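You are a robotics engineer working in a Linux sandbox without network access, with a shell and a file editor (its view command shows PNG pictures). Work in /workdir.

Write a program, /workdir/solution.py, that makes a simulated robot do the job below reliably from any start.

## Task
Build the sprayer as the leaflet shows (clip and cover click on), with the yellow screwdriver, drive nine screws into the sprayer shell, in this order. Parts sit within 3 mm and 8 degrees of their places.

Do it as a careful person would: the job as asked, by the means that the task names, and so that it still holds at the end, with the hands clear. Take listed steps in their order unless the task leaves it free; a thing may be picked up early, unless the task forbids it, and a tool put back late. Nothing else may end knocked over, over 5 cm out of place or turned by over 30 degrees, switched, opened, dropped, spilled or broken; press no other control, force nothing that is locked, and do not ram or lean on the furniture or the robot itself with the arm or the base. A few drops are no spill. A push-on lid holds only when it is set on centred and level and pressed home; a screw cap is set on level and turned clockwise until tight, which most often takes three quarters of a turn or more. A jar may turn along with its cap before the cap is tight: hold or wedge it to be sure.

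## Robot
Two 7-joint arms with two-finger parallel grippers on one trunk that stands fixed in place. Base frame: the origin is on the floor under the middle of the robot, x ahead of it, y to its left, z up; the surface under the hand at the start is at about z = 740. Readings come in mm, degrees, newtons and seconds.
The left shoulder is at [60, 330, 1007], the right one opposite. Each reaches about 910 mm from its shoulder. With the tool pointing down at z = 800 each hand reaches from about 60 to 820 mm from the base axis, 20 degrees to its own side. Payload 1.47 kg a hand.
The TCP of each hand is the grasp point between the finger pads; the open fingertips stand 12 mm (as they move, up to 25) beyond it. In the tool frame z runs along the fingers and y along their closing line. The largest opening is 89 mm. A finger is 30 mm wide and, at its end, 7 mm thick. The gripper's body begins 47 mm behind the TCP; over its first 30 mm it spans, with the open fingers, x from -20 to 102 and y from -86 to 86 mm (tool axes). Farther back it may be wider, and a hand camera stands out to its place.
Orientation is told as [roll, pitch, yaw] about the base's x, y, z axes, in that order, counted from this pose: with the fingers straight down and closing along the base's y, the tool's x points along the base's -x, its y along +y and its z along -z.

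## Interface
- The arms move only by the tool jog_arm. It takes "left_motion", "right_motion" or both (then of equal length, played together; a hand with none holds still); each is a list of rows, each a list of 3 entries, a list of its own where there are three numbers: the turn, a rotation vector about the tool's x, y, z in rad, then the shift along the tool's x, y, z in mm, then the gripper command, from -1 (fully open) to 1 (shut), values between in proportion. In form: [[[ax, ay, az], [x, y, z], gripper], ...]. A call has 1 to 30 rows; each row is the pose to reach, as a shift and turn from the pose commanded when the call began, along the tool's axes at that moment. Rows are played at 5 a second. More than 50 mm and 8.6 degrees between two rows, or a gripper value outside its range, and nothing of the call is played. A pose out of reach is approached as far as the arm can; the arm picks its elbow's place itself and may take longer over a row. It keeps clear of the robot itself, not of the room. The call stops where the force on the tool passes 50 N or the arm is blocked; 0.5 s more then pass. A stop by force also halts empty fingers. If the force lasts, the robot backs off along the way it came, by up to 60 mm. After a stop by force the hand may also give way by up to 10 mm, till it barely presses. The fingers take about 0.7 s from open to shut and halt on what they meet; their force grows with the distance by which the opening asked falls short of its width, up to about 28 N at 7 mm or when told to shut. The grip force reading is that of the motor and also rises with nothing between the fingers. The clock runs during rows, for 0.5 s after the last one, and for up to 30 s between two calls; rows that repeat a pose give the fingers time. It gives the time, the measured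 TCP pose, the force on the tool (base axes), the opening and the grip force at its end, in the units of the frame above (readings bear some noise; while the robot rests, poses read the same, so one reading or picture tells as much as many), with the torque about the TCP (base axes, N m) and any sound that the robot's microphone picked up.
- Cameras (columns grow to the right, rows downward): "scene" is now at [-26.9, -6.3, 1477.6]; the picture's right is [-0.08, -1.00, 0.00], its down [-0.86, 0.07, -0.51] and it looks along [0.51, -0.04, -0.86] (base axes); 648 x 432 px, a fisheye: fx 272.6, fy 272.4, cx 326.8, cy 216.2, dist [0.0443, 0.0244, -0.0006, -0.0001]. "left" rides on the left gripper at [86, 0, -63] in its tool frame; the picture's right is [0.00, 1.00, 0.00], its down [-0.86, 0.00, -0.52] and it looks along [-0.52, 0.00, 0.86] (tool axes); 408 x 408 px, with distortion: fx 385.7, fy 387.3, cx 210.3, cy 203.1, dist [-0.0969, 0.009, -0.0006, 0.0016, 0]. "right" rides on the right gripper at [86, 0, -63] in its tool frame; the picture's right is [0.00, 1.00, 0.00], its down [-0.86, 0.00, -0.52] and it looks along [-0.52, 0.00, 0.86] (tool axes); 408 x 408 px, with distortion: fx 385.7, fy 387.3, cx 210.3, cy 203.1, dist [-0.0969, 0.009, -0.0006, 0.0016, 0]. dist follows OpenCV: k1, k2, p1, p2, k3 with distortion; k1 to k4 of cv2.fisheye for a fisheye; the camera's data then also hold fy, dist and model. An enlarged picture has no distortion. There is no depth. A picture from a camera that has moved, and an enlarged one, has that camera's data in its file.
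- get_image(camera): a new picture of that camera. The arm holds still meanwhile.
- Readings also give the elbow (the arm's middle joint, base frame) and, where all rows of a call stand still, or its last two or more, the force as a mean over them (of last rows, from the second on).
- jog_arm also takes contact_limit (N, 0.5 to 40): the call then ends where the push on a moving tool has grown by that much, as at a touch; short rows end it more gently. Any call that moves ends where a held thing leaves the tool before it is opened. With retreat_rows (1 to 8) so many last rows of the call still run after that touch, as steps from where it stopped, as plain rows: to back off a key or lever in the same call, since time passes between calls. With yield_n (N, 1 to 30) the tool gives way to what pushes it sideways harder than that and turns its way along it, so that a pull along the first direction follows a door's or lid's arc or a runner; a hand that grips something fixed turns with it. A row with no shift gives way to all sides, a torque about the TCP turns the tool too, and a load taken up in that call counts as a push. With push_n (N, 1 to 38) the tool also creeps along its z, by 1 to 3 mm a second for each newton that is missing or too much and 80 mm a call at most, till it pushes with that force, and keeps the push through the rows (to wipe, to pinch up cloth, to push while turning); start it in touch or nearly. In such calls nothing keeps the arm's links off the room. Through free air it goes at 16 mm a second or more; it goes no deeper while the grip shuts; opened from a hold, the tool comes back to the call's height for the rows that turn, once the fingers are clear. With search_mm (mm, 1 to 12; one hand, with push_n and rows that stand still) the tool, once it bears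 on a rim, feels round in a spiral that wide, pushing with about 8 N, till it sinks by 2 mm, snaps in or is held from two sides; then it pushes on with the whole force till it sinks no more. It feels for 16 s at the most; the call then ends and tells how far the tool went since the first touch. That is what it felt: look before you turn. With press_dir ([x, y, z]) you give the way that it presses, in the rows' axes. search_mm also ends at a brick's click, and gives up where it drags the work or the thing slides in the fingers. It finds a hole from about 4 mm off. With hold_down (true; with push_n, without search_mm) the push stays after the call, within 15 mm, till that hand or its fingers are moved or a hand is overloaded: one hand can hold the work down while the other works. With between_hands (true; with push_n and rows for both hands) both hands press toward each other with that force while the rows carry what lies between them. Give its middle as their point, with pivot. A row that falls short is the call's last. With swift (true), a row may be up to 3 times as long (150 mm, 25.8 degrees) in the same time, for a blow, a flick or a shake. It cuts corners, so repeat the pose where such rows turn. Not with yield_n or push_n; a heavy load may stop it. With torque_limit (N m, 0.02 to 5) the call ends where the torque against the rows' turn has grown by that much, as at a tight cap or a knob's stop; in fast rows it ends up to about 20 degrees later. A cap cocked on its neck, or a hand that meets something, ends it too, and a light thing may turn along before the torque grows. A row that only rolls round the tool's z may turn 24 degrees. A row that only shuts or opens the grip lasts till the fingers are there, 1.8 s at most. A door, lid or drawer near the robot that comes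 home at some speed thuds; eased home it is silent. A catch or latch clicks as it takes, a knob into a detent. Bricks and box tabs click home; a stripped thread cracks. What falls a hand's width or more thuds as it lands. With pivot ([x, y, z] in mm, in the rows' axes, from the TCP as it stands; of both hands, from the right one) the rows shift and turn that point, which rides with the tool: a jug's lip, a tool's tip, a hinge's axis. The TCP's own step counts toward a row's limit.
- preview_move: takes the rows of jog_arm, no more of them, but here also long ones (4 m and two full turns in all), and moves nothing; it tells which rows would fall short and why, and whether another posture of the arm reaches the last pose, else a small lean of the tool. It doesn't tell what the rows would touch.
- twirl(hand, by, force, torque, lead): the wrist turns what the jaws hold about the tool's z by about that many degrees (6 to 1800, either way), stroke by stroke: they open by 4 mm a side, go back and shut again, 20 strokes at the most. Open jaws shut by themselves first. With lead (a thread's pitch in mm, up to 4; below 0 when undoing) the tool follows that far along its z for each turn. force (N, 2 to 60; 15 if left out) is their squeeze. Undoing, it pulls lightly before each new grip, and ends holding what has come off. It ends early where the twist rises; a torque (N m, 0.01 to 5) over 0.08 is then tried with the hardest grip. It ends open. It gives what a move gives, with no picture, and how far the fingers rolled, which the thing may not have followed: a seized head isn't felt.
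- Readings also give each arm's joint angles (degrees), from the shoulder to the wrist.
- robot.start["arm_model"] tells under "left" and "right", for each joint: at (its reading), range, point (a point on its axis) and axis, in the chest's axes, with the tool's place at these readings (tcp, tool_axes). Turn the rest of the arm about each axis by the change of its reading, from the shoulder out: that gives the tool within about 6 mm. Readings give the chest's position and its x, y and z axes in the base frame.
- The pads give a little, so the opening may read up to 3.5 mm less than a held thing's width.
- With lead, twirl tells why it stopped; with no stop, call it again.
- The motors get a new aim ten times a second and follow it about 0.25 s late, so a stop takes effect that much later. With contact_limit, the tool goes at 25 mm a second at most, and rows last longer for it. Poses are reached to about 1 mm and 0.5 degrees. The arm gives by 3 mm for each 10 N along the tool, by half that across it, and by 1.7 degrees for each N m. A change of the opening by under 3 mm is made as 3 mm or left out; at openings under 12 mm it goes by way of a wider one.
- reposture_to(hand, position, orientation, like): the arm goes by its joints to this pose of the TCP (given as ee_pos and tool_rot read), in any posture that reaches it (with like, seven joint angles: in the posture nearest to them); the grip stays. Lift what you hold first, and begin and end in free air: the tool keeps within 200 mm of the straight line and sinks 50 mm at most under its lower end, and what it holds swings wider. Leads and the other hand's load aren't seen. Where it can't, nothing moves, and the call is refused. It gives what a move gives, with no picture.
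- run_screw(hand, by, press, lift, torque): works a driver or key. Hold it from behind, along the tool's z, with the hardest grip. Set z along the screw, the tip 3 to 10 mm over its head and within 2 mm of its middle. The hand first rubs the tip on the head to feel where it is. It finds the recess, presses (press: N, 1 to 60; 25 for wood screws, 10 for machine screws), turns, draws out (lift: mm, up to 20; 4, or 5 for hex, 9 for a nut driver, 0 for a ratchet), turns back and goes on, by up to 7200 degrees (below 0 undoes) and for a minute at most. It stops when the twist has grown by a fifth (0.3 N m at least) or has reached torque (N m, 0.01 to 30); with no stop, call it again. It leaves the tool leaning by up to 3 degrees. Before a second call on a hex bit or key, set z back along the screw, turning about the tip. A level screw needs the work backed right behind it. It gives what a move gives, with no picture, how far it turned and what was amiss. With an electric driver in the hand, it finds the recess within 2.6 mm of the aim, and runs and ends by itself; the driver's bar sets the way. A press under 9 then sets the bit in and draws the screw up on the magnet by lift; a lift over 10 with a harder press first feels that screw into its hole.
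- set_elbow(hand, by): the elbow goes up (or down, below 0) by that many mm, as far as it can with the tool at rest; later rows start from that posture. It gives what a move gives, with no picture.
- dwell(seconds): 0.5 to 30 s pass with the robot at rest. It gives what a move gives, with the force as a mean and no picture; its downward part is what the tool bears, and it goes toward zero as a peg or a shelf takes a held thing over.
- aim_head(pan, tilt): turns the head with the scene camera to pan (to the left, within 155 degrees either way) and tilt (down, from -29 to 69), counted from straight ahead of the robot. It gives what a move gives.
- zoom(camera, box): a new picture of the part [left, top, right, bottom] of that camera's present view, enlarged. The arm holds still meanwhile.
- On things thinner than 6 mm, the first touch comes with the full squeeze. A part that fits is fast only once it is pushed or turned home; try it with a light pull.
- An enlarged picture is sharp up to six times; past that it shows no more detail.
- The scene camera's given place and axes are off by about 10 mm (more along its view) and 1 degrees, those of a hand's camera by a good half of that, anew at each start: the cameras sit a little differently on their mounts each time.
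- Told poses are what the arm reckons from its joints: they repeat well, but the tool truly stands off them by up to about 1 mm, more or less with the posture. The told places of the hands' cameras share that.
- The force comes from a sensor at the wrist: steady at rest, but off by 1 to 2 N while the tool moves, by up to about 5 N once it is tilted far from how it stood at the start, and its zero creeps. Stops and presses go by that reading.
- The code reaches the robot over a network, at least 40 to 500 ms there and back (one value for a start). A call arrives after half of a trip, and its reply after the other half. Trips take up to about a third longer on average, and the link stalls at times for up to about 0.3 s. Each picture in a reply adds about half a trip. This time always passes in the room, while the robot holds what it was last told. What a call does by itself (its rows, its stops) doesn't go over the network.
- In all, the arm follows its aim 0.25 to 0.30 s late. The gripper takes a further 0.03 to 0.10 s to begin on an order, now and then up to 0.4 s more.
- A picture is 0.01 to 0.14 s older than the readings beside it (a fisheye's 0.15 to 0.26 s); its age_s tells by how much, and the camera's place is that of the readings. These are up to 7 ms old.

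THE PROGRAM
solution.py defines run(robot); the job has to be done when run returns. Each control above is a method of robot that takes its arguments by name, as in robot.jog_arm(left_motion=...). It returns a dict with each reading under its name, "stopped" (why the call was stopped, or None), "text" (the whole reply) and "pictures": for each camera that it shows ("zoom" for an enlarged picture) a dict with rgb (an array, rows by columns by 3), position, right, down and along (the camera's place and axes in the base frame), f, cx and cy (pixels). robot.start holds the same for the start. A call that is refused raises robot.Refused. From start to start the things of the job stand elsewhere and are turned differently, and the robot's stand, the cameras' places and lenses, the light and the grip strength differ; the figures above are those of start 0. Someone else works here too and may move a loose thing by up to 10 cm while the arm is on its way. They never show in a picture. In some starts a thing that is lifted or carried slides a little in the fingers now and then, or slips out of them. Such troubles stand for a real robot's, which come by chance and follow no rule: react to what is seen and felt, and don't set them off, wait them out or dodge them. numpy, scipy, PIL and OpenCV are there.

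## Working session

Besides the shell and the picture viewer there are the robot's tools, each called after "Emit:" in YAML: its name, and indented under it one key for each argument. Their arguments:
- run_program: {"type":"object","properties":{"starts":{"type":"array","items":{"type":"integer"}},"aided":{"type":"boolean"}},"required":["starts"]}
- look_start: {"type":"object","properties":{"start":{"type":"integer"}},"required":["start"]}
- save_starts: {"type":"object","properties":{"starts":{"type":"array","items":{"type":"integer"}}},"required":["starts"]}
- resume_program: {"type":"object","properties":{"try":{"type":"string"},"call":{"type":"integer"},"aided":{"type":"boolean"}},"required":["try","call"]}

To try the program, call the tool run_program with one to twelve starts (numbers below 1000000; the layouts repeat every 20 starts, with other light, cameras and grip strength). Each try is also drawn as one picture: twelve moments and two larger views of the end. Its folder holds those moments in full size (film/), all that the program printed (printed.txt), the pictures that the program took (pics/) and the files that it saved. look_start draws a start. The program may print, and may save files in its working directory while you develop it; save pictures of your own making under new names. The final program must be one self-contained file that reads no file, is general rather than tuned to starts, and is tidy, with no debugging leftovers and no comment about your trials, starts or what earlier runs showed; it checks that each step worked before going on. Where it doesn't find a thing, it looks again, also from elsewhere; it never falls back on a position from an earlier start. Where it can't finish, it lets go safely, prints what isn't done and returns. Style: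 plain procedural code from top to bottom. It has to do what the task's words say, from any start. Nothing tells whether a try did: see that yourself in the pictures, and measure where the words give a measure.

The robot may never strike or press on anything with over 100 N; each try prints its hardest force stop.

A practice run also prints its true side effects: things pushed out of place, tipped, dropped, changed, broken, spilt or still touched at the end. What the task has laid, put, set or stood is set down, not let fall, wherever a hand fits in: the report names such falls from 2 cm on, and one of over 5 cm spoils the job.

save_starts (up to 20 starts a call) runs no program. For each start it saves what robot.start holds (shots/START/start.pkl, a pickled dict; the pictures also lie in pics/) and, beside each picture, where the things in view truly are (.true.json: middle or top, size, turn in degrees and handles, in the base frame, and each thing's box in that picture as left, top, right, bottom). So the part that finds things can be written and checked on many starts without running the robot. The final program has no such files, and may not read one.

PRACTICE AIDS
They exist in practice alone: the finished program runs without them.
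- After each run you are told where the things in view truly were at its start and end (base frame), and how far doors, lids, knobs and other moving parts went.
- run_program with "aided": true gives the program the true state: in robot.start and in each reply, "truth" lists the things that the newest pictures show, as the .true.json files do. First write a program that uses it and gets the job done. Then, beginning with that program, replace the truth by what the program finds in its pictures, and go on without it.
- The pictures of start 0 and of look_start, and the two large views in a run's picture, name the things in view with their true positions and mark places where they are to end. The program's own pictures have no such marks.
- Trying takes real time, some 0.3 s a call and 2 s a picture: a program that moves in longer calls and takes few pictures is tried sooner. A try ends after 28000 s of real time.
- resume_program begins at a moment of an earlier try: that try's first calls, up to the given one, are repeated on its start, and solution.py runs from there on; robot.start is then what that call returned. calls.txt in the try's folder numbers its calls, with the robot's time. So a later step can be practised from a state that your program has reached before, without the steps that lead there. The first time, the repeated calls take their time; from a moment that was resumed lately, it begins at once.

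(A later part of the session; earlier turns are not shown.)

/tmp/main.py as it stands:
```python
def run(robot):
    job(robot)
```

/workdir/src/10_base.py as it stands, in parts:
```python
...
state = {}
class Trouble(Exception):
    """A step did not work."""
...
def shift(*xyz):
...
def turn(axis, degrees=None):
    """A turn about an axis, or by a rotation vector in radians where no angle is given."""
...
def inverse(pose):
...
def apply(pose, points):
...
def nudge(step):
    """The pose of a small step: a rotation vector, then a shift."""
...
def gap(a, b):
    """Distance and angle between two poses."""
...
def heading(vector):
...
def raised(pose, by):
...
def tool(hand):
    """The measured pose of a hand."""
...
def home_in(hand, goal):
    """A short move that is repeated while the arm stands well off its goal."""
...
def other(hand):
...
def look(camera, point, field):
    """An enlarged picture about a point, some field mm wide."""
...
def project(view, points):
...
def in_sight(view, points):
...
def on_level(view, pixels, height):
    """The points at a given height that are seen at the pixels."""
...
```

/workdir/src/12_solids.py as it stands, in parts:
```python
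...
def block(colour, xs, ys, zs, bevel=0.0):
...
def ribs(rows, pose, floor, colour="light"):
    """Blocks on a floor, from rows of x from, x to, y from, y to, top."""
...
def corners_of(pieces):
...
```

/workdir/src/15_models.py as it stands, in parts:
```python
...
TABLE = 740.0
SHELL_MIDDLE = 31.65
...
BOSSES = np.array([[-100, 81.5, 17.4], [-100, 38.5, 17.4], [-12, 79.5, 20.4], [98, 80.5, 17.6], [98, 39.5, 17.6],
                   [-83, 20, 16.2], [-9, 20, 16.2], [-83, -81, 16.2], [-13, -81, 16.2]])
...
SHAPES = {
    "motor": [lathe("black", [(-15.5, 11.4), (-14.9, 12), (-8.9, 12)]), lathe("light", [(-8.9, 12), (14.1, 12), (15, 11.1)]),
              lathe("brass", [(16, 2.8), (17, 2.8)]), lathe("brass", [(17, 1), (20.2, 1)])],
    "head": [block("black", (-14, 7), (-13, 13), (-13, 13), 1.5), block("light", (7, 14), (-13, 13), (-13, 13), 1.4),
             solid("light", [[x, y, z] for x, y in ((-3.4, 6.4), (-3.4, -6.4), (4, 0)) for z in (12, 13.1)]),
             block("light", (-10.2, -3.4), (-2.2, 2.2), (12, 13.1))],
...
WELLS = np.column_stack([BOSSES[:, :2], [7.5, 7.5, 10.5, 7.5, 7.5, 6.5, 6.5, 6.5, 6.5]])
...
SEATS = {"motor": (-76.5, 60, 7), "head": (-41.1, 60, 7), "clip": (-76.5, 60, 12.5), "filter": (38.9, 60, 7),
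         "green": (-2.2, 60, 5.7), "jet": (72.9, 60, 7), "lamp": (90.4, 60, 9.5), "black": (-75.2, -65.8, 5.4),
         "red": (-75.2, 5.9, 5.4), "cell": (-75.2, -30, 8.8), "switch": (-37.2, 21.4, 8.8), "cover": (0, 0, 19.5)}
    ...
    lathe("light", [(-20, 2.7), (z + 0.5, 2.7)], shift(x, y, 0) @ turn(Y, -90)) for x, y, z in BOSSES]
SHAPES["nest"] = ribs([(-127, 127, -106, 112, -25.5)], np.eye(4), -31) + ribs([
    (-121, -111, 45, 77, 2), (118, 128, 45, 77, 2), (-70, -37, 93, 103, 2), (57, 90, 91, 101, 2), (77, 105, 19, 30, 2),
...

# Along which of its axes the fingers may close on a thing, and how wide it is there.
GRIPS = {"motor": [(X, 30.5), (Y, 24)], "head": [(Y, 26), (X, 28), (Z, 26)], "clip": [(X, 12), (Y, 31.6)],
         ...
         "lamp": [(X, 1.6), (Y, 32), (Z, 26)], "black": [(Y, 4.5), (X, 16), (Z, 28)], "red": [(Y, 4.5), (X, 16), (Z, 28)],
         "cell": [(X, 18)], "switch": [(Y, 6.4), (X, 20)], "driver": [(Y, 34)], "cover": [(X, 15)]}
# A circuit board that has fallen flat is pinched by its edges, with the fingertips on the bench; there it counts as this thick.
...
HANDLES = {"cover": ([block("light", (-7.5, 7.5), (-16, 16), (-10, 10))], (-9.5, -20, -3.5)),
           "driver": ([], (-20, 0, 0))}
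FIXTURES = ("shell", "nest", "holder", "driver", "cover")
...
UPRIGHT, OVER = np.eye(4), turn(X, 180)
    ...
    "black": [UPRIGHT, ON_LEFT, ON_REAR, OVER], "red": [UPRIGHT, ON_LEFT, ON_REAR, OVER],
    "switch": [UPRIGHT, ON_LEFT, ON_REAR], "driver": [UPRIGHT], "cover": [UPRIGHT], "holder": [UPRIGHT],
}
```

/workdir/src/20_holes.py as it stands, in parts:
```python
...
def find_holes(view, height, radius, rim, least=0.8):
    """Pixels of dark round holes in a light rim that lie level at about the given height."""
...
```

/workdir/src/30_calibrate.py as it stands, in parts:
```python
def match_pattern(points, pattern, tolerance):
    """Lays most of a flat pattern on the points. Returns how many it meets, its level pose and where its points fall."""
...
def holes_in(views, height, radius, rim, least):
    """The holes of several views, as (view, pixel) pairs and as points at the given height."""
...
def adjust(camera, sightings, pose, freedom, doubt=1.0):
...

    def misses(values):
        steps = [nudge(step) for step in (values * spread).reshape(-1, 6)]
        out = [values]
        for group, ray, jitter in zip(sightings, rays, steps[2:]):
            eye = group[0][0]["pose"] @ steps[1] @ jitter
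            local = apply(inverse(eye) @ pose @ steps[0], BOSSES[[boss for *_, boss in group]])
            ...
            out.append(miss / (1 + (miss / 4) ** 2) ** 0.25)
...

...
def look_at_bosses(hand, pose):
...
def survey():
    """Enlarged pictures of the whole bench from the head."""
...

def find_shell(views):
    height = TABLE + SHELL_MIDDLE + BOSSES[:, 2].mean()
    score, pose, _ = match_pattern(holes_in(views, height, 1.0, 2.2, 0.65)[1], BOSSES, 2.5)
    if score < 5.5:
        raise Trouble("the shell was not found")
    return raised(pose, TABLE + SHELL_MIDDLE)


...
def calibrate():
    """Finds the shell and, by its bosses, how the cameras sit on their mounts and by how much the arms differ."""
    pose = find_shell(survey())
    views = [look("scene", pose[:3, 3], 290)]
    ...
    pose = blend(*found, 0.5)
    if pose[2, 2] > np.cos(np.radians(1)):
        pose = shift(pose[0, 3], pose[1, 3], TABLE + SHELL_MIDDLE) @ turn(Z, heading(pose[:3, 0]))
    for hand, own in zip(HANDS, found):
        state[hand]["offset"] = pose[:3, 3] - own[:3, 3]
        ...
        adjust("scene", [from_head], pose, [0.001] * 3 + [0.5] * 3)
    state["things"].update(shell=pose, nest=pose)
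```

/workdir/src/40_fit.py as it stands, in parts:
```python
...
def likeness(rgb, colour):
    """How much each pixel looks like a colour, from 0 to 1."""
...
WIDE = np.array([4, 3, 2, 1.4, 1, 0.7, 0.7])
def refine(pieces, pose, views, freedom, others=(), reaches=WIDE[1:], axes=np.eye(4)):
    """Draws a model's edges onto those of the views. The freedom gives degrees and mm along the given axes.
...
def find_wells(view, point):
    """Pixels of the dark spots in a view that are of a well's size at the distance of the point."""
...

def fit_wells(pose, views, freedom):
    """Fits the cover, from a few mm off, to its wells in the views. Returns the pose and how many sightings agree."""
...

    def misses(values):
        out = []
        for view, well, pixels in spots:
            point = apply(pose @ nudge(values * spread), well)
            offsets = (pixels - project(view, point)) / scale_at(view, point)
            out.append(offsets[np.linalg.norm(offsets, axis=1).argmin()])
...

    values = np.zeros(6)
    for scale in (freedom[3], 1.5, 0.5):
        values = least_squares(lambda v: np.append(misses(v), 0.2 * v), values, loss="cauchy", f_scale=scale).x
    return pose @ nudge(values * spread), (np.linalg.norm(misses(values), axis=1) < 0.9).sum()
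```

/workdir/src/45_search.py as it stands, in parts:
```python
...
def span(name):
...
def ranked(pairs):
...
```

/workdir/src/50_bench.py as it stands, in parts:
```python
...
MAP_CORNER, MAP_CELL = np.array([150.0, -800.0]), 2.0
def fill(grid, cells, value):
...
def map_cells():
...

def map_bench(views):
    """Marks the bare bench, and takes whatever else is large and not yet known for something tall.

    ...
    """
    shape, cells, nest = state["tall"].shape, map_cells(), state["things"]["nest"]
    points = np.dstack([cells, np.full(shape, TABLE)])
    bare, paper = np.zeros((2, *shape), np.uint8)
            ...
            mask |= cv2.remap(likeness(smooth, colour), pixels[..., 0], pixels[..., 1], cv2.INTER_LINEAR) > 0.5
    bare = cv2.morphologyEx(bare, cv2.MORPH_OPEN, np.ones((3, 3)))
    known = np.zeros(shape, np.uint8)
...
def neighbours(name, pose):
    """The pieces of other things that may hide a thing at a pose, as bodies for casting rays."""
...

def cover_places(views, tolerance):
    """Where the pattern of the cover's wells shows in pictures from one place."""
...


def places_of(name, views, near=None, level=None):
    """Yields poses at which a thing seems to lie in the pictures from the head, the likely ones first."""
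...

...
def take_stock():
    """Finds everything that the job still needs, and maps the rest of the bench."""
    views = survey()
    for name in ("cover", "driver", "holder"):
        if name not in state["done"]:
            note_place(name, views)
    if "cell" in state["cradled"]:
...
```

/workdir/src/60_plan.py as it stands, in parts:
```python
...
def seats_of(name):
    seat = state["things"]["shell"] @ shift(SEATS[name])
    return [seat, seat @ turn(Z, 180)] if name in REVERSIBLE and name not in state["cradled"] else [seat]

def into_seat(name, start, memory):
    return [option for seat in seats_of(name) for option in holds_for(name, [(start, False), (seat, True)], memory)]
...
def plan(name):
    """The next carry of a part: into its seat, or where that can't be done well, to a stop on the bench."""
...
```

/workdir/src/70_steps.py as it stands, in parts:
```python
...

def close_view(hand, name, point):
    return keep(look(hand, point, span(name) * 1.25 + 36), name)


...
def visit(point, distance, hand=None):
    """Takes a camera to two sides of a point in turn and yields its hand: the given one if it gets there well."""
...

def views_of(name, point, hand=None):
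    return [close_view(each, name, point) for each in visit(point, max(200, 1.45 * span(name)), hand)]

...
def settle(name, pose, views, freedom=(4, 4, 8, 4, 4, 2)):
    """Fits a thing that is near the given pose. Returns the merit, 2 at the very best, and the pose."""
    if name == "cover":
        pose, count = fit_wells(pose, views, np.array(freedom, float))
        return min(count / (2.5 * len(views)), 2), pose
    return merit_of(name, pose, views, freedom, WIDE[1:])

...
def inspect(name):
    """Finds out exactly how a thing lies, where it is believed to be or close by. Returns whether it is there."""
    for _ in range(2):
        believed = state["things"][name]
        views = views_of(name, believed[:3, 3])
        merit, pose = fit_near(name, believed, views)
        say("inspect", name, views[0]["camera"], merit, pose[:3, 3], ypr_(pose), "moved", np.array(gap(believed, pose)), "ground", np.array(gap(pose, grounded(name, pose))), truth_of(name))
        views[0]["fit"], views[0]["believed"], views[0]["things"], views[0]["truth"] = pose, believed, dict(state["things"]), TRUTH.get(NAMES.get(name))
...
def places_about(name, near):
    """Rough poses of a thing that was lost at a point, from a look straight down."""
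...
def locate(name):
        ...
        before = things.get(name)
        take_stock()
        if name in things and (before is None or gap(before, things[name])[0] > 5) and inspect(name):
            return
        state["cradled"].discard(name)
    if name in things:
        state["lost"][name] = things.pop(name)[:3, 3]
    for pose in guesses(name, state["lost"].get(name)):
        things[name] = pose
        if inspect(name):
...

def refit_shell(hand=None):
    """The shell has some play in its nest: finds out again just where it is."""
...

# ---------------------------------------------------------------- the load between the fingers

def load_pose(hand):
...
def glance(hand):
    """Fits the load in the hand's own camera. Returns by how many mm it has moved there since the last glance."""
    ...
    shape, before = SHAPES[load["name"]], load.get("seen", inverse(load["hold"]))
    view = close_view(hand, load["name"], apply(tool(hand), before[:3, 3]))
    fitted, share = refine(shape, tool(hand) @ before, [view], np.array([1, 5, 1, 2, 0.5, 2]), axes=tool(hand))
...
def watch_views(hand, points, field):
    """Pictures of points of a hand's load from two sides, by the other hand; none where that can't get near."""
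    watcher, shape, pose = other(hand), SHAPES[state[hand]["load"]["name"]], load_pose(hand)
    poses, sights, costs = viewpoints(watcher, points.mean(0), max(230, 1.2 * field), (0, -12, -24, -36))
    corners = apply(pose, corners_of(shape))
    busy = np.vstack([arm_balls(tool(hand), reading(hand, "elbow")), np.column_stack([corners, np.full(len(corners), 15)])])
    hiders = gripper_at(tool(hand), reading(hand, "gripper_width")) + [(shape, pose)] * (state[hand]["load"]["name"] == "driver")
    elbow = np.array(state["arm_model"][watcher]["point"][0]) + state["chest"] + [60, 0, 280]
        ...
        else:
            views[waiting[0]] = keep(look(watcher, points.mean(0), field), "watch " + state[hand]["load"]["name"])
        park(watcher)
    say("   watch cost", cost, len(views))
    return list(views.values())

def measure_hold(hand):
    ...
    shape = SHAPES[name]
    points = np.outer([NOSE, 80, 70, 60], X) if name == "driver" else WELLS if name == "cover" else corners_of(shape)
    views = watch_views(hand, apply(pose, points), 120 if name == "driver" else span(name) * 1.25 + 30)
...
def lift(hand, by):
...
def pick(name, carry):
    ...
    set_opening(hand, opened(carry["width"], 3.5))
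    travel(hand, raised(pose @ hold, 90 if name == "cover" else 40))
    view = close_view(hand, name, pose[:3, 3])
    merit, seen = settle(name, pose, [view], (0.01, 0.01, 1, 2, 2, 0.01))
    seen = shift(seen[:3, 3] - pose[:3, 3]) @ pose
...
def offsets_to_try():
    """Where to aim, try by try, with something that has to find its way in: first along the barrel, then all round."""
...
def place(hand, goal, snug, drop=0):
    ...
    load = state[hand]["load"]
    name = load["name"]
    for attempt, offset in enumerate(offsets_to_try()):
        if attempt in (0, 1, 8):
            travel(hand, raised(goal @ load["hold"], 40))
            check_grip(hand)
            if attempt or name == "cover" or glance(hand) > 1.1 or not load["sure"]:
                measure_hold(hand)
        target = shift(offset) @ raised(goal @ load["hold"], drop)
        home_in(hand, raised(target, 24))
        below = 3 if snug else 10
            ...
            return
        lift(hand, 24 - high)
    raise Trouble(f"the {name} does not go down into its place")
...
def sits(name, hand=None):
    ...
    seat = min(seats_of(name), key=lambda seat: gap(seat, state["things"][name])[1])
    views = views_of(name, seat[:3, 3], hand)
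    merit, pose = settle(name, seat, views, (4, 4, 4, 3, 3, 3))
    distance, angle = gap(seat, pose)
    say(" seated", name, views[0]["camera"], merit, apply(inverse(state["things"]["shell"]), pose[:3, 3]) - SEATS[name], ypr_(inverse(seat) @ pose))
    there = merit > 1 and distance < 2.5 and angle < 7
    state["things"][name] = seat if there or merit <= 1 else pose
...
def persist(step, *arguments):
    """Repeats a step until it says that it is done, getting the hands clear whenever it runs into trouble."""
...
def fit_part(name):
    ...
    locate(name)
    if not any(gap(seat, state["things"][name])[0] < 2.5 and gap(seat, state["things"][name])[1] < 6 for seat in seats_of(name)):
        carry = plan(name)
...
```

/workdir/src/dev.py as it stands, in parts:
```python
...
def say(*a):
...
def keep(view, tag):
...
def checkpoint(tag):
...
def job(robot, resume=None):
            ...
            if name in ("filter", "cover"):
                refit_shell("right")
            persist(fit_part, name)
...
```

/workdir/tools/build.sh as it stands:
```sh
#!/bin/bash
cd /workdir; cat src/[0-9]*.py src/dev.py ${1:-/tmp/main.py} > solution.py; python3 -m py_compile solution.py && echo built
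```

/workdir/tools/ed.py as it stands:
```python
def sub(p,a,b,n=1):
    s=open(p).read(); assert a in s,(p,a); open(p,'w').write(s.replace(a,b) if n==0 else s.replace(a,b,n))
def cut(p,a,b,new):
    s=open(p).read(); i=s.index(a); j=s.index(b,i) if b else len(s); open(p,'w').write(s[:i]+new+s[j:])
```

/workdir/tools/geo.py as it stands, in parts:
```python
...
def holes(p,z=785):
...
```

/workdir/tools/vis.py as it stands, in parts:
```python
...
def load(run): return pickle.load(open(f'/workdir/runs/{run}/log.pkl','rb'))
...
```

View /tmp/m.png

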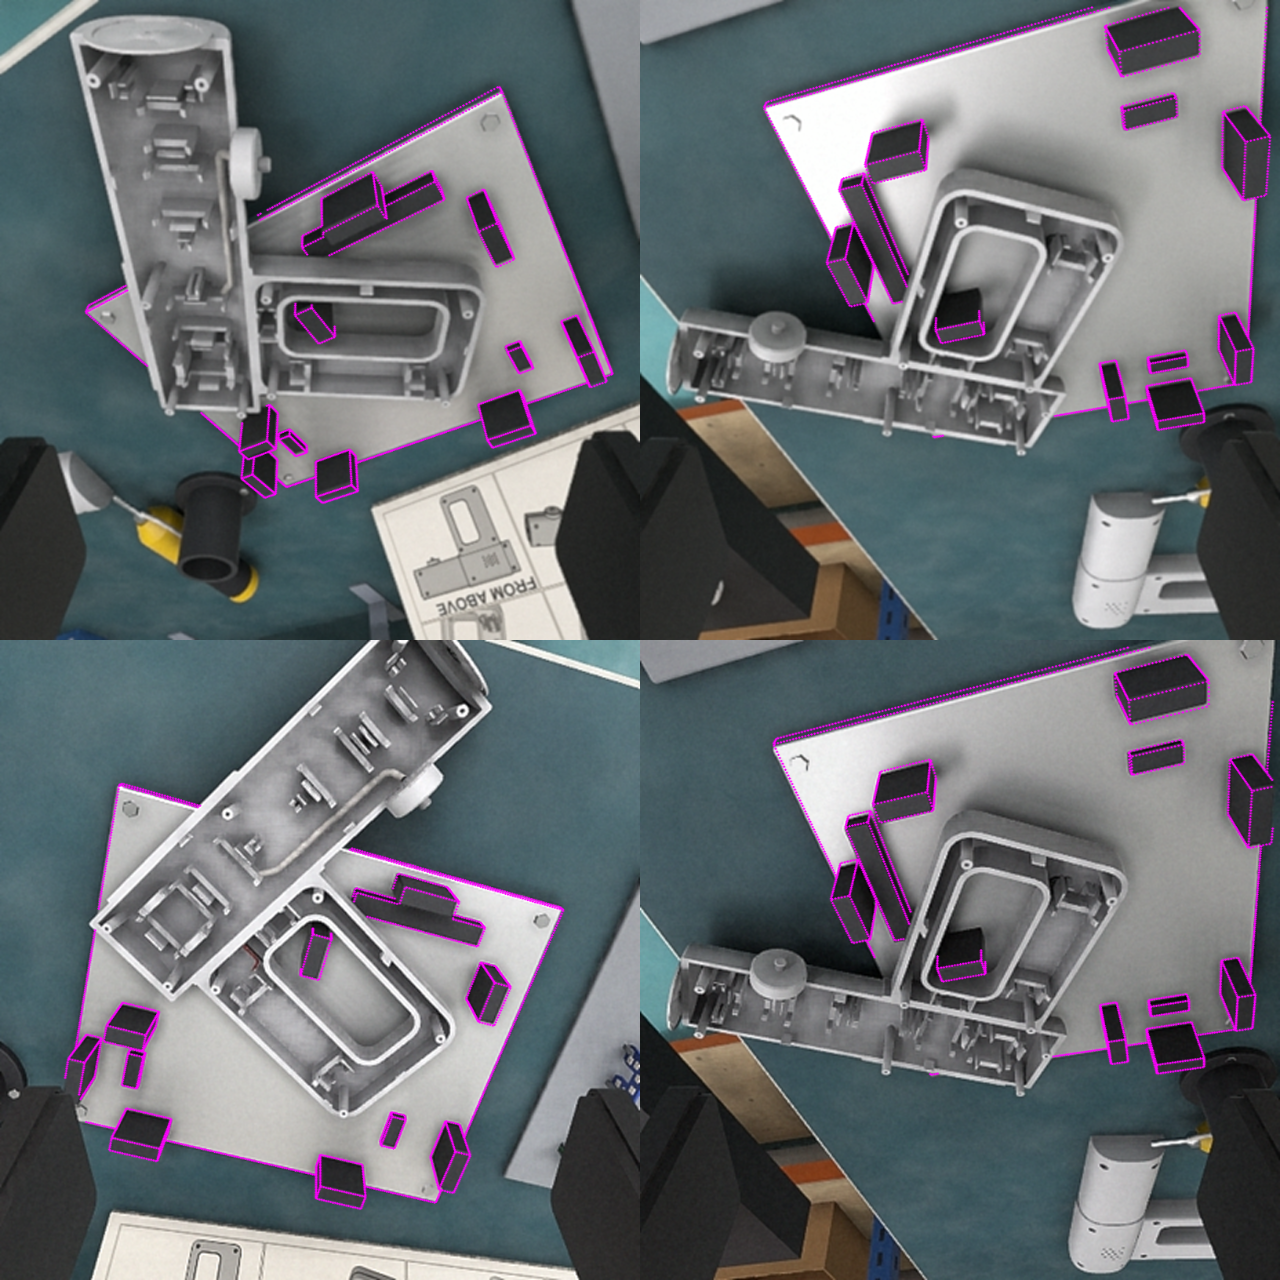

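```bash
cd /workdir && cp -r src /tmp/src_before_nest && python - <<'E'
exec(open('/workdir/tools/ed.py').read())
p='src/15_models.py'
cut(p,'SHAPES["nest"] = ribs(','# Along which of its axes','''STOPS = ribs([(*row, 5.2) for row in (
    (-121, -111.3, 45.2, 74.8), (113.2, 122.8, 45.5, 75), (-69.7, -40.2, 93.1, 102.9), (60.4, 90.1, 92.3, 101.9),
    (82.4, 105, 18.6, 28.9), (-103, -93.5, -64.7, -40.2), (-1.6, 8.5, -64.7, -40.2), (-59.5, -30.1, -102, -92.3))], np.eye(4), -25.5, "black")
SHAPES["nest"] = ribs([(-127.4, 127.8, -107.4, 110, -25.5)], np.eye(4), -SHELL_MIDDLE) + STOPS + ribs(
    [(-84.7, -75.2, 48.3, 71.7, -20.2), (85.3, 94.8, 48.4, 71.9, -20.2), (-84.6, -9.8, -87.7, -76.2, -14.5)], np.eye(4), -25.5, "black")
# The two halves of the housing are recognised by their screw holes.
MARKS = {"shell": BOSSES, "cover": WELLS}

''')
sub(p,'''"cover": [(X, 15)]}''','''"cover": [(X, 15)], "shell": [(X, 15)]}''')
sub(p,'''           "driver": ([], (-20, 0, 0))}''','''           "shell": ([block("light", (-7.5, 7.5), (-16, 16), (-9, 10))], (-9.5, -20, -4)), "driver": ([], (-20, 0, 0))}''')
sub(p,'''"cover": [UPRIGHT], "holder"''','''"cover": [UPRIGHT], "shell": [], "holder"''')

p='src/40_fit.py'
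cut(p,'def fit_wells(','    def misses(values):','''def find_marks(name, view, point):
    """Pixels in a view that may be screw holes of the shell or the cover, near a point."""
    return find_wells(view, point) if name == "cover" else find_holes(view, point[2], 1.0, 2.2, 0.65)


def fit_marks(name, pose, views, freedom):
    """Fits the shell or the cover, from a few mm off, to its screw holes. Returns the merit, 2 at best, and the pose."""
    spread, marks = np.concatenate([np.radians(freedom[:3]), freedom[3:]]), MARKS[name]
    outward = np.column_stack([np.zeros(9), (name == "cover") * (marks[:, 1] > 30) * (marks[:, 1] - 60) / 28, np.ones(9)])
    spots = []
    for view in views:
        towards = apply(inverse(pose), view["pose"][:3, 3]) - marks
        facing = (outward * towards).sum(1) > 0.4 * np.linalg.norm(outward, axis=1) * np.linalg.norm(towards, axis=1)
        shown = marks[facing & in_sight(view, apply(pose, marks))]
        pixels = find_marks(name, view, apply(pose, shown.mean(0))) if len(shown) else []
        spots += [(view, mark, pixels) for mark in shown if len(pixels)]

''')
cut(p,'''        for view, well, pixels in spots:''','''            offsets = (pixels''','''        for view, mark, pixels in spots:
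            point = apply(pose @ nudge(values * spread), mark)
''')
s=open(p).read(); i=s.index('    values = np.zeros(6)\n    for scale in (freedom[3]')
s=s[:i]+'''    values = np.zeros(6)
    for scale in (freedom[4], 1.5, 0.5):
        values = least_squares(lambda v: np.append(misses(v), 0.2 * v), values, loss="cauchy", f_scale=scale).x
    met = {(*mark, *view["pose"][:3, 3].round(-1)) for (view, mark, _), miss in zip(spots, misses(values)) if np.linalg.norm(miss) < 0.9}
    eyes = {tuple(view["pose"][:3, 3].round(-1)) for view in views}
    return min(len(met) / (2.5 * len(eyes)), 2), pose @ nudge(values * spread)
'''
open(p,'w').write(s)

p='src/30_calibrate.py'
sub(p,'''def find_shell(views):
    height = TABLE + SHELL_MIDDLE + BOSSES[:, 2].mean()
    score, pose, _ = match_pattern(holes_in(views, height, 1.0, 2.2, 0.65)[1], BOSSES, 2.5)
    if score < 5.5:
        raise Trouble("the shell was not found")
    return raised(pose, TABLE + SHELL_MIDDLE)
''','''def places_by_marks(name, views, tolerance):
    """Where the pattern of the shell's or the cover's screw holes shows in pictures from one place."""
    level = TABLE + (SHELL_MIDDLE if name == "shell" else 13.5)
    height = level + MARKS[name][:, 2].mean()
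    points = [on_level(view, pixel, height) for view in views
              for pixel in find_marks(name, view, on_level(view, np.array(view["rgb"].shape[1::-1]) / 2, height))]
    score, pose, _ = match_pattern(np.reshape(points, (-1, 3)), MARKS[name], tolerance)
    say("found", name, score)
    return [raised(pose, level)] if score > (5.2 if name == "shell" else 4.2) else []


def find_shell():
    for tolerance in (2.5, 3.5, 5):
        for pose in places_by_marks("shell", survey(), tolerance):
            return pose
    raise Trouble("the shell was not found")


def levelled(pose):
    """The nearest pose that is level at the height of a shell in its nest."""
    return shift(pose[0, 3], pose[1, 3], TABLE + SHELL_MIDDLE) @ turn(Z, heading(pose[:3, 0]))
''')
sub(p,'pose = find_shell(survey())','pose = find_shell()')
sub(p,'''    if pose[2, 2] > np.cos(np.radians(1)):
        pose = shift(pose[0, 3], pose[1, 3], TABLE + SHELL_MIDDLE) @ turn(Z, heading(pose[:3, 0]))
''','''    if gap(pose, levelled(pose))[0] < 3 and gap(pose, levelled(pose))[1] < 1:
        pose = levelled(pose)
''')
sub(p,'''state["things"].update(shell=pose, nest=pose)''','''state["things"]["shell"] = pose''')

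p='src/50_bench.py'
sub(p,'''def map_bench(views):''','''def colour_chart(views, colour, height):
    """For each cell of the map, how much what shows there at a height looks like a colour."""
    points, charts = np.dstack([map_cells(), np.full(state["tall"].shape, height)]), []
    for view in views:
        pixels, smooth = project(view, points).astype(np.float32), cv2.GaussianBlur(view["rgb"], (0, 0), 1.5)
        charts.append(cv2.remap(likeness(smooth, colour), pixels[..., 0], pixels[..., 1], cv2.INTER_LINEAR))
    return np.max(charts, axis=0).astype(np.float32)


def find_nest(views):
    """The pose of the nest, by its black stops on a light plate: exactly that of the shell where that lies in it."""
    black, light, shell = colour_chart(views, "black", TABLE + 22), colour_chart(views, "light", TABLE + 6), state["things"]["shell"]
    found = []
    for yaw in heading(shell[:3, 0]) + np.arange(0, 360, 3):
        plate, stops = np.zeros((2, 181, 181), np.float32)
        for mask, pieces in ((plate, SHAPES["nest"][:1]), (stops, STOPS)):
            for piece in pieces:
                fill(mask, apply(turn(Z, yaw), piece["corners"])[:, :2] / MAP_CELL + 90, 1)
            mask /= mask.sum()
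        score = cv2.filter2D(black, -1, stops - plate) * cv2.filter2D(light, -1, plate)
        place = map_cells()[np.unravel_index(score.argmax(), score.shape)]
        found.append((score.max(), shift(*place, TABLE + SHELL_MIDDLE) @ turn(Z, yaw)))
    score, pose = ranked(found)[0]
    say("found nest", score, pose[:3, 3], heading(pose[:3, 0]), np.array(gap(pose, shell)), "next", max(s for s, p in found if gap(p, pose)[1] > 10))
    snug = max(gap(shell, levelled(shell))) < 0.01
    return shell if snug and (score < 0.15 or max(gap(pose, shell)) < 12) else pose


def map_bench(views):''')
cut(p,'''    points = np.dstack([cells, np.full(shape, TABLE)])''','''    bare = cv2.morphologyEx(bare''','''    bare, paper = ((colour_chart(views, colour, TABLE) > 0.5).astype(np.uint8) for colour in ("table", "light"))
''')
cut(p,'def cover_places(','def places_of(','')
sub(p,'''    if name == "cover":
        yield from cover_places(views, 5)''','''    if name in MARKS:
        yield from places_by_marks(name, views, 5)''')
sub(p,'''    views = survey()
    for name in ("cover", "driver", "holder"):''','''    views = survey()
    if "nest" not in state["things"]:
        state["things"]["nest"] = find_nest(views)
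    for name in ("cover", "driver", "holder"):''')

p='src/60_plan.py'
sub(p,'''    seat = state["things"]["shell"] @ shift(SEATS[name])''','''    seat = state["things"]["nest"] if name == "shell" else state["things"]["shell"] @ shift(SEATS[name])''')
sub(p,'''def into_seat(name''','''def is_at(name, seat, pose):
    distance, angle = gap(seat, pose)
    return distance < 2.5 and angle < min(7, 380 / span(name))


def into_seat(name''')

p='src/70_steps.py'
sub(p,'''def close_view(hand, name, point):
    return keep(look(hand, point, span(name) * 1.25 + 36), name)
''','''def close_views(hand, name, pose):
    """Enlarged pictures of a thing by a hand's camera from where that is."""
    if name in MARKS:
        return [keep(view, name) for view in look_at_bosses(hand, pose)]
    return [keep(look(hand, pose[:3, 3], span(name) * 1.25 + 36), name)]
''')
sub(p,'''def views_of(name, point, hand=None):
    return [close_view(each, name, point) for each in visit(point, max(200, 1.45 * span(name)), hand)]''','''def views_of(name, pose, hand=None):
    return [view for each in visit(pose[:3, 3], max(200, 1.35 * span(name)), hand) for view in close_views(each, name, pose)]''')
sub(p,'''    if name == "cover":
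        pose, count = fit_wells(pose, views, np.array(freedom, float))
        return min(count / (2.5 * len(views)), 2), pose
''','''    if name in MARKS:
        return fit_marks(name, pose, views, np.array(freedom, float))
''')
sub(p,'''    if name == "cover":
        fits += [settle(name, raised(believed, up), views, (15, 15, 8, 15, 15, 15)) for up in (0, 25, 50) if fits[0][0] < 2]''','''    if name in MARKS:
        fits += [settle(name, raised(believed, up), views, (15, 15, 8, 15, 15, 15)) for up in (0, -12, 25, 50) if fits[0][0] < 2]''')
sub(p,'views = views_of(name, believed[:3, 3])','views = views_of(name, believed)')
sub(p,'''    if name == "cover":
        return cover_places([view], 9)''','''    if name in MARKS:
        return places_by_marks(name, [view], 9)''')
sub(p,'''    for _ in range(2):
        if near is not None:
            yield from places_about(name, near)
        yield from places_of(name, survey(), near)
''','''    for place in (near, state["things"]["nest"][:3, 3], near):
        if place is not None:
            yield from places_about(name, place)
        yield from places_of(name, survey(), near)
''')
cut(p,'def refit_shell(','# ---------------------------------------------------------------- the load between','''def refit_shell():
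    """The shell has some play in its nest: finds out again just where it is."""
    pose = state["things"]["shell"]
    merit, fitted = settle("shell", pose, views_of("shell", pose), (0.01, 0.01, 1, 3, 3, 0.01))
    if merit > 1.1:
        state["things"]["shell"] = fitted
    say(" refit shell", merit, fitted[:3, 3] - pose[:3, 3], gap(pose, fitted)[1], fitted[:3, 3])


def refit_nest():
    """Finds out exactly where the empty nest is."""
    for _ in range(3):
        pose = state["things"]["nest"]
        fitted, share = refine(STOPS, pose, views_of("shell", pose), np.array([0.01, 0.01, 3, 5, 5, 0.01]), neighbours("nest", pose), WIDE)
        say(" refit nest", share, fitted[:3, 3], heading(fitted[:3, 0]), np.array(gap(pose, fitted)))
        state["things"]["nest"] = levelled(fitted)
        if share > 0.5 and gap(pose, fitted)[0] < 2:
            return
    raise Trouble("the nest was not made out")


''')
sub(p,'''    view = close_view(hand, load["name"], apply(tool(hand), before[:3, 3]))''','''    view, = close_views(hand, load["name"], tool(hand) @ before)''')
sub(p,'''    watcher, shape, pose = other(hand), SHAPES[state[hand]["load"]["name"]], load_pose(hand)
''','''    watcher, name, pose = other(hand), state[hand]["load"]["name"], load_pose(hand)
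''')
sub(p,'''    corners = apply(pose, corners_of(shape))
    busy''','''    corners = apply(pose, corners_of(SHAPES[name]))
    busy''')
sub(p,'''[(shape, pose)] * (state[hand]["load"]["name"] == "driver")''','''[(SHAPES[name], pose)] * (name == "driver")''')
sub(p,'''            views[waiting[0]] = keep(look(watcher, points.mean(0), field), "watch " + state[hand]["load"]["name"])''','''            views[waiting[0]] = close_views(watcher, name, pose) if name in MARKS else [keep(look(watcher, points.mean(0), field), "watch " + name)]''')
sub(p,'''    return list(views.values())''','''    return sum(views.values(), [])''')
sub(p,'''else WELLS if name == "cover" else corners_of(shape)''','''else MARKS.get(name, corners_of(shape))''')
sub(p,'''    if name == "cover":
        fits = [(fitted, count / 8) for fitted, count in (fit_wells(start, views, np.full(6, 4.0)) for start in starts)]''','''    if name in MARKS:
        fits = [(fitted, 0.6 * merit) for merit, fitted in (settle(name, start, views, (4, 2, 0.05, 0.05, 4, 4)) for start in starts)]''')
sub(p,'''90 if name == "cover" else 40))
    view = close_view(hand, name, pose[:3, 3])
    merit, seen = settle(name, pose, [view], (0.01, 0.01, 1, 2, 2, 0.01))''','''90 if name in MARKS else 40))
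    merit, seen = settle(name, pose, close_views(hand, name, pose), (0.01, 0.01, 1, 2, 2, 0.01))''')
sub(p,'''if attempt or name == "cover" or glance(hand)''','''if attempt or name in MARKS or glance(hand)''')
sub(p,'''    name = load["name"]
    for attempt, offset in enumerate(offsets_to_try()):''','''    name = load["name"]
    above = 30 if name == "shell" else 24
    for attempt, offset in enumerate(offsets_to_try()):''')
sub(p,'home_in(hand, raised(target, 24))','home_in(hand, raised(target, above))')
sub(p,'lift(hand, 24 - high)','lift(hand, above - high)')
sub(p,'''    views = views_of(name, seat[:3, 3], hand)
    merit, pose = settle(name, seat, views, (4, 4, 4, 3, 3, 3))
    distance, angle = gap(seat, pose)
''','''    views = views_of(name, seat, hand)
    merit, pose = settle(name, seat, views, (4, 4, 4, 3, 3, 3))
''')
sub(p,'''apply(inverse(state["things"]["shell"]), pose[:3, 3]) - SEATS[name]''','''(inverse(seat) @ pose)[:3, 3]''')
sub(p,'there = merit > 1 and distance < 2.5 and angle < 7','there = merit > 1 and is_at(name, seat, pose)')
sub(p,'''if not any(gap(seat, state["things"][name])[0] < 2.5 and gap(seat, state["things"][name])[1] < 6 for seat in seats_of(name)):''','''if not any(is_at(name, seat, state["things"][name]) for seat in seats_of(name)):''')
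p='src/dev.py'
sub(p,'''            take_stock()
''','''            take_stock()
            checkpoint("shell")
        if not state["done"] and not is_at("shell", state["things"]["nest"], state["things"]["shell"]):
            refit_nest()
            persist(fit_part, "shell")
            state["things"]["shell"] = levelled(state["things"]["shell"])
            refit_shell()
''')
sub(p,'refit_shell("right")','refit_shell()')
E
grep -n "fit_wells\|cover_places\|close_view(" src/*.py; tools/build.sh; cat > /tmp/t_nest.py <<'E'
exec(open('/workdir/tools/lib.py').read())
import time
for run in sorted(glob.glob('/workdir/runs/013_start*'))+['/workdir/runs/031_start1']:
    L=pickle.load(open(run+'/log.pkl','rb')); V=[v for v in L if v['tag']=='survey']
    if not V or L[-1]['tag']!='state': continue
    state.clear(); state.update(L[-1]['state']); state['tall']=np.zeros((450,800),np.float32)
    t=time.time(); print(run[-8:],end=' '); p=find_nest(V); print('    ',p is state['things']['shell'],round(time.time()-t,1)); places_by_marks('shell',V,2.5)
E
python /tmp/t_nest.py
```

```text
built
_start21 found nest 0.6537557 [506.0, -50.0, 771.65] -88.55 [87.69, 123.03] next 0.30803436
     False 4.0
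found shell 6.9
_start22 Traceback (most recent call last):
  File "/tmp/t_nest.py", line 7, in <module>
    t=time.time(); print(run[-8:],end=' '); p=find_nest(V); print('    ',p is state['things']['shell'],round(time.time()-t,1)); places_by_marks('shell',V,2.5)
                                              ~~~~~~~~~^^^
  File "/workdir/src/50_bench.py", line 27, in find_nest
    black, light, shell = colour_chart(views, "black", TABLE + 22), colour_chart(views, "light", TABLE + 6), state["things"]["shell"]
                                                                                                             ~~~~~~~~~~~~~~~^^^^^^^^^
KeyError: 'shell'
```

```bash
cd /workdir && sed -i "s/if not V or L\[-1\]\['tag'\]!='state'/if not V or L[-1]['tag']!='state' or 'shell' not in L[-1]['state']['things']/" /tmp/t_nest.py && python /tmp/t_nest.py; python - <<'E'
exec(open('/workdir/tools/lib.py').read())
L=pickle.load(open('/workdir/runs/031_start1/log.pkl','rb'))
state.update(L[-1]['state'],grasps={})
V=[v for v in L if v['tag']=='survey']
take=lambda:V
survey=take
state['things'].pop('nest')
take_stock()
state['things']['nest']=shift(503,-50,771.65)@turn(Z,-90)
c=plan('shell'); print({k:(np.round(v,2) if not isinstance(v,str) else v) for k,v in c.items()})
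E
```

```text
_start21 found nest 0.6537557 [506.0, -50.0, 771.65] -88.55 [87.69, 123.03] next 0.30803436
     False 3.9
found shell 6.9
_start23 found nest 0.47236827 [564.0, -202.0, 771.65] -89.91 [11.28, 0.0] next 0.26297197
     True 4.0
found shell 7.99
_start24 found nest 0.4369331 [512.0, -202.0, 771.65] -89.66 [9.29, 0.0] next 0.24854252
     True 3.8
found shell 8.23
_start25 found nest 0.4599583 [512.0, -102.0, 771.65] -89.99 [9.31, 0.0] next 0.2670663
     True 4.2
found shell 8.08
_start26 found nest 0.3266056 [564.0, -152.0, 771.65] -89.89 [10.72, 0.0] next 0.23928507
     True 4.4
found shell 7.99
_start27 found nest 0.29593053 [566.0, -100.0, 771.65] -90.15 [12.23, 0.0] next 0.26283076
     False 4.5
found shell 7.98
_start28 found nest 0.46631178 [666.0, -152.0, 771.65] -89.99 [13.46, 0.0] next 0.26936296
     False 5.1
found shell 7.96
_start29 found nest 0.48639962 [514.0, 2.0, 771.65] -90.13 [10.99, 0.0] next 0.30204713
     True 4.7
found shell 8.24
_start30 found nest 0.4220028 [564.0, -152.0, 771.65] -89.92 [10.64, 0.0] next 0.26412228
     True 4.1
found shell 7.98
1_start1 found nest 0.65053034 [506.0, -50.0, 771.65] -88.5 [87.24, 123.02] next 0.30405763
     False 4.2
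found shell 6.95
found nest 0.65053034 [506.0, -50.0, 771.65] -88.5 [87.24, 123.02] next 0.30405763
found cover 6.93
found driver 1.61 [635.49, -294.08, 757.15]
found holder 1.44 [604.24, -240.01, 774.55]
found cell 1.75 [405.32, 302.06, 756.84]
found clip 1.73 [600.82, 334.94, 746.01]
found switch 1.82 [551.1, 365.26, 750.42]
found head 1.51 [345.93, 172.98, 752.88]Traceback (most recent call last):
  File "<stdin>", line 10, in <module>
    return _wrapfunc(a, 'round', decimals=decimals, out=out)
    return _wrapit(obj, method, *args, **kwds)
    result = getattr(arr, method)(*args, **kwds)
numpy._core._exceptions._UFuncOutputCastingError: Cannot cast ufunc 'multiply' output from dtype('float64') to dtype('bool') with casting rule 'same_kind'
```

```bash
cd /workdir && python - <<'E'
exec(open('/workdir/tools/ed.py').read())
sub('src/50_bench.py','''    snug = max(gap(shell, levelled(shell))) < 0.01
    return shell if snug and (score < 0.15 or max(gap(pose, shell)) < 12) else pose
''','''    close = gap(pose, shell)[0] < 20 and gap(pose, shell)[1] < 2
    return levelled(shell) if close or score < 0.55 and max(gap(shell, levelled(shell))) < 0.01 else pose
''')
sub('src/70_steps.py','''np.array([0.01, 0.01, 3, 5, 5, 0.01]), neighbours("nest", pose), WIDE)''','''np.array([0.01, 0.01, 3, 9, 9, 0.01]),
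                               neighbours("nest", pose), (9, 6, *WIDE))''')
E
tools/build.sh
```

```text
built
```

Emit:
run_program:
  starts: [1,9]

```text
start 1: the program ran to its end; ended at 2051 s after 1380 calls; force stops 0; side effects: none; picture: runs/032_start1/film.png
truly, at the start (base frame, mm): pump motor middle [548.0, 293.0, 760.0], turned -93.0 degrees; pump head middle [345.0, 173.0, 757.0], turned -43.0 degrees; green circuit board middle [546.0, 157.0, 763.0], turned -90.0 degrees; line filter middle [481.0, 293.0, 758.0], turned -93.0 degrees; brass jet middle [481.0, 222.0, 755.0], turned 90.0 degrees; sprayer cell middle [407.0, 303.0, 757.0], turned -90.0 degrees; teal micro switch middle [553.0, 366.0, 750.0], turned 71.0 degrees; orange motor clip middle [600.0, 334.0, 749.0], turned -18.0 degrees; sprayer cover middle [561.0, -424.0, 753.0], turned 78.0 degrees; yellow screwdriver middle [633.0, -293.0, 757.0], turned 89.0 degrees; sprayer shell middle [419.0, -39.0, 771.0], turned 148.0 degrees; grey parts board middle [471.0, 225.0, 749.0], turned -90.0 degrees; motor stock box middle [813.0, 460.0, 770.0], turned -88.0 degrees; leaflet middle [756.0, 82.0, 873.0], turned -84.0 degrees; motor stock box middle [808.0, 550.0, 770.0], turned -93.0 degrees
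truly, at the end (base frame, mm): pump motor middle [562.0, 27.0, 778.0], turned -52.0 degrees; green circuit board middle [561.0, -47.0, 777.0], turned -90.0 degrees; line filter middle [564.0, -89.0, 778.0], turned -52.0 degrees; brass jet middle [564.0, -133.0, 778.0], turned 36.0 degrees; teal micro switch middle [524.0, -13.0, 780.0], turned -90.0 degrees; orange motor clip middle [563.0, 27.0, 784.0], turned -89.0 degrees; sprayer cover middle [503.0, -50.0, 791.0], turned -90.0 degrees; yellow screwdriver middle [633.0, -292.0, 757.0], turned 88.0 degrees; sprayer shell middle [503.0, -50.0, 771.0], turned -90.0 degrees; grey parts board middle [471.0, 225.0, 749.0], turned -90.0 degrees

start 9: the program ran to its end; ended at 1208 s after 509 calls; force stops 0; side effects: none; picture: runs/032_start9/film.png
truly, at the start (base frame, mm): pump motor middle [493.0, 348.0, 760.0], turned -97.0 degrees; pump head middle [366.0, 0.0, 753.0], turned -64.0 degrees; green circuit board middle [499.0, 212.0, 763.0], turned -86.0 degrees; line filter middle [426.0, 343.0, 758.0], turned -97.0 degrees; brass jet middle [430.0, 273.0, 755.0], turned 94.0 degrees; sprayer cell middle [351.0, 349.0, 757.0], turned -86.0 degrees; teal micro switch middle [648.0, 247.0, 750.0], turned -145.0 degrees; orange motor clip middle [339.0, 432.0, 746.0], turned -60.0 degrees; sprayer cover middle [439.0, -255.0, 753.0], turned -178.0 degrees; yellow screwdriver middle [674.0, -54.0, 757.0], turned -23.0 degrees; sprayer shell middle [503.0, 0.0, 771.0], turned -90.0 degrees; grey parts board middle [419.0, 275.0, 749.0], turned -86.0 degrees
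truly, at the end (base frame, mm): pump motor middle [564.0, 76.0, 778.0], turned -13.0 degrees; pump head middle [564.0, 41.0, 778.0], turned -90.0 degrees; green circuit board middle [562.0, 2.0, 777.0], turned -90.0 degrees; line filter middle [564.0, -39.0, 778.0], turned -75.0 degrees; red contact middle [510.0, 75.0, 777.0], turned -90.0 degrees; sprayer cell middle [475.0, 76.0, 780.0], turned -90.0 degrees; teal micro switch middle [526.0, 37.0, 780.0], turned 90.0 degrees; orange motor clip middle [564.0, 77.0, 784.0], turned 90.0 degrees; sprayer cover middle [439.0, -255.0, 753.0], turned -178.0 degrees; yellow screwdriver middle [674.0, -54.0, 757.0], turned -23.0 degrees; sprayer shell middle [504.0, 0.0, 771.0], turned -90.0 degrees; grey parts board middle [419.0, 275.0, 749.0], turned -86.0 degrees
```

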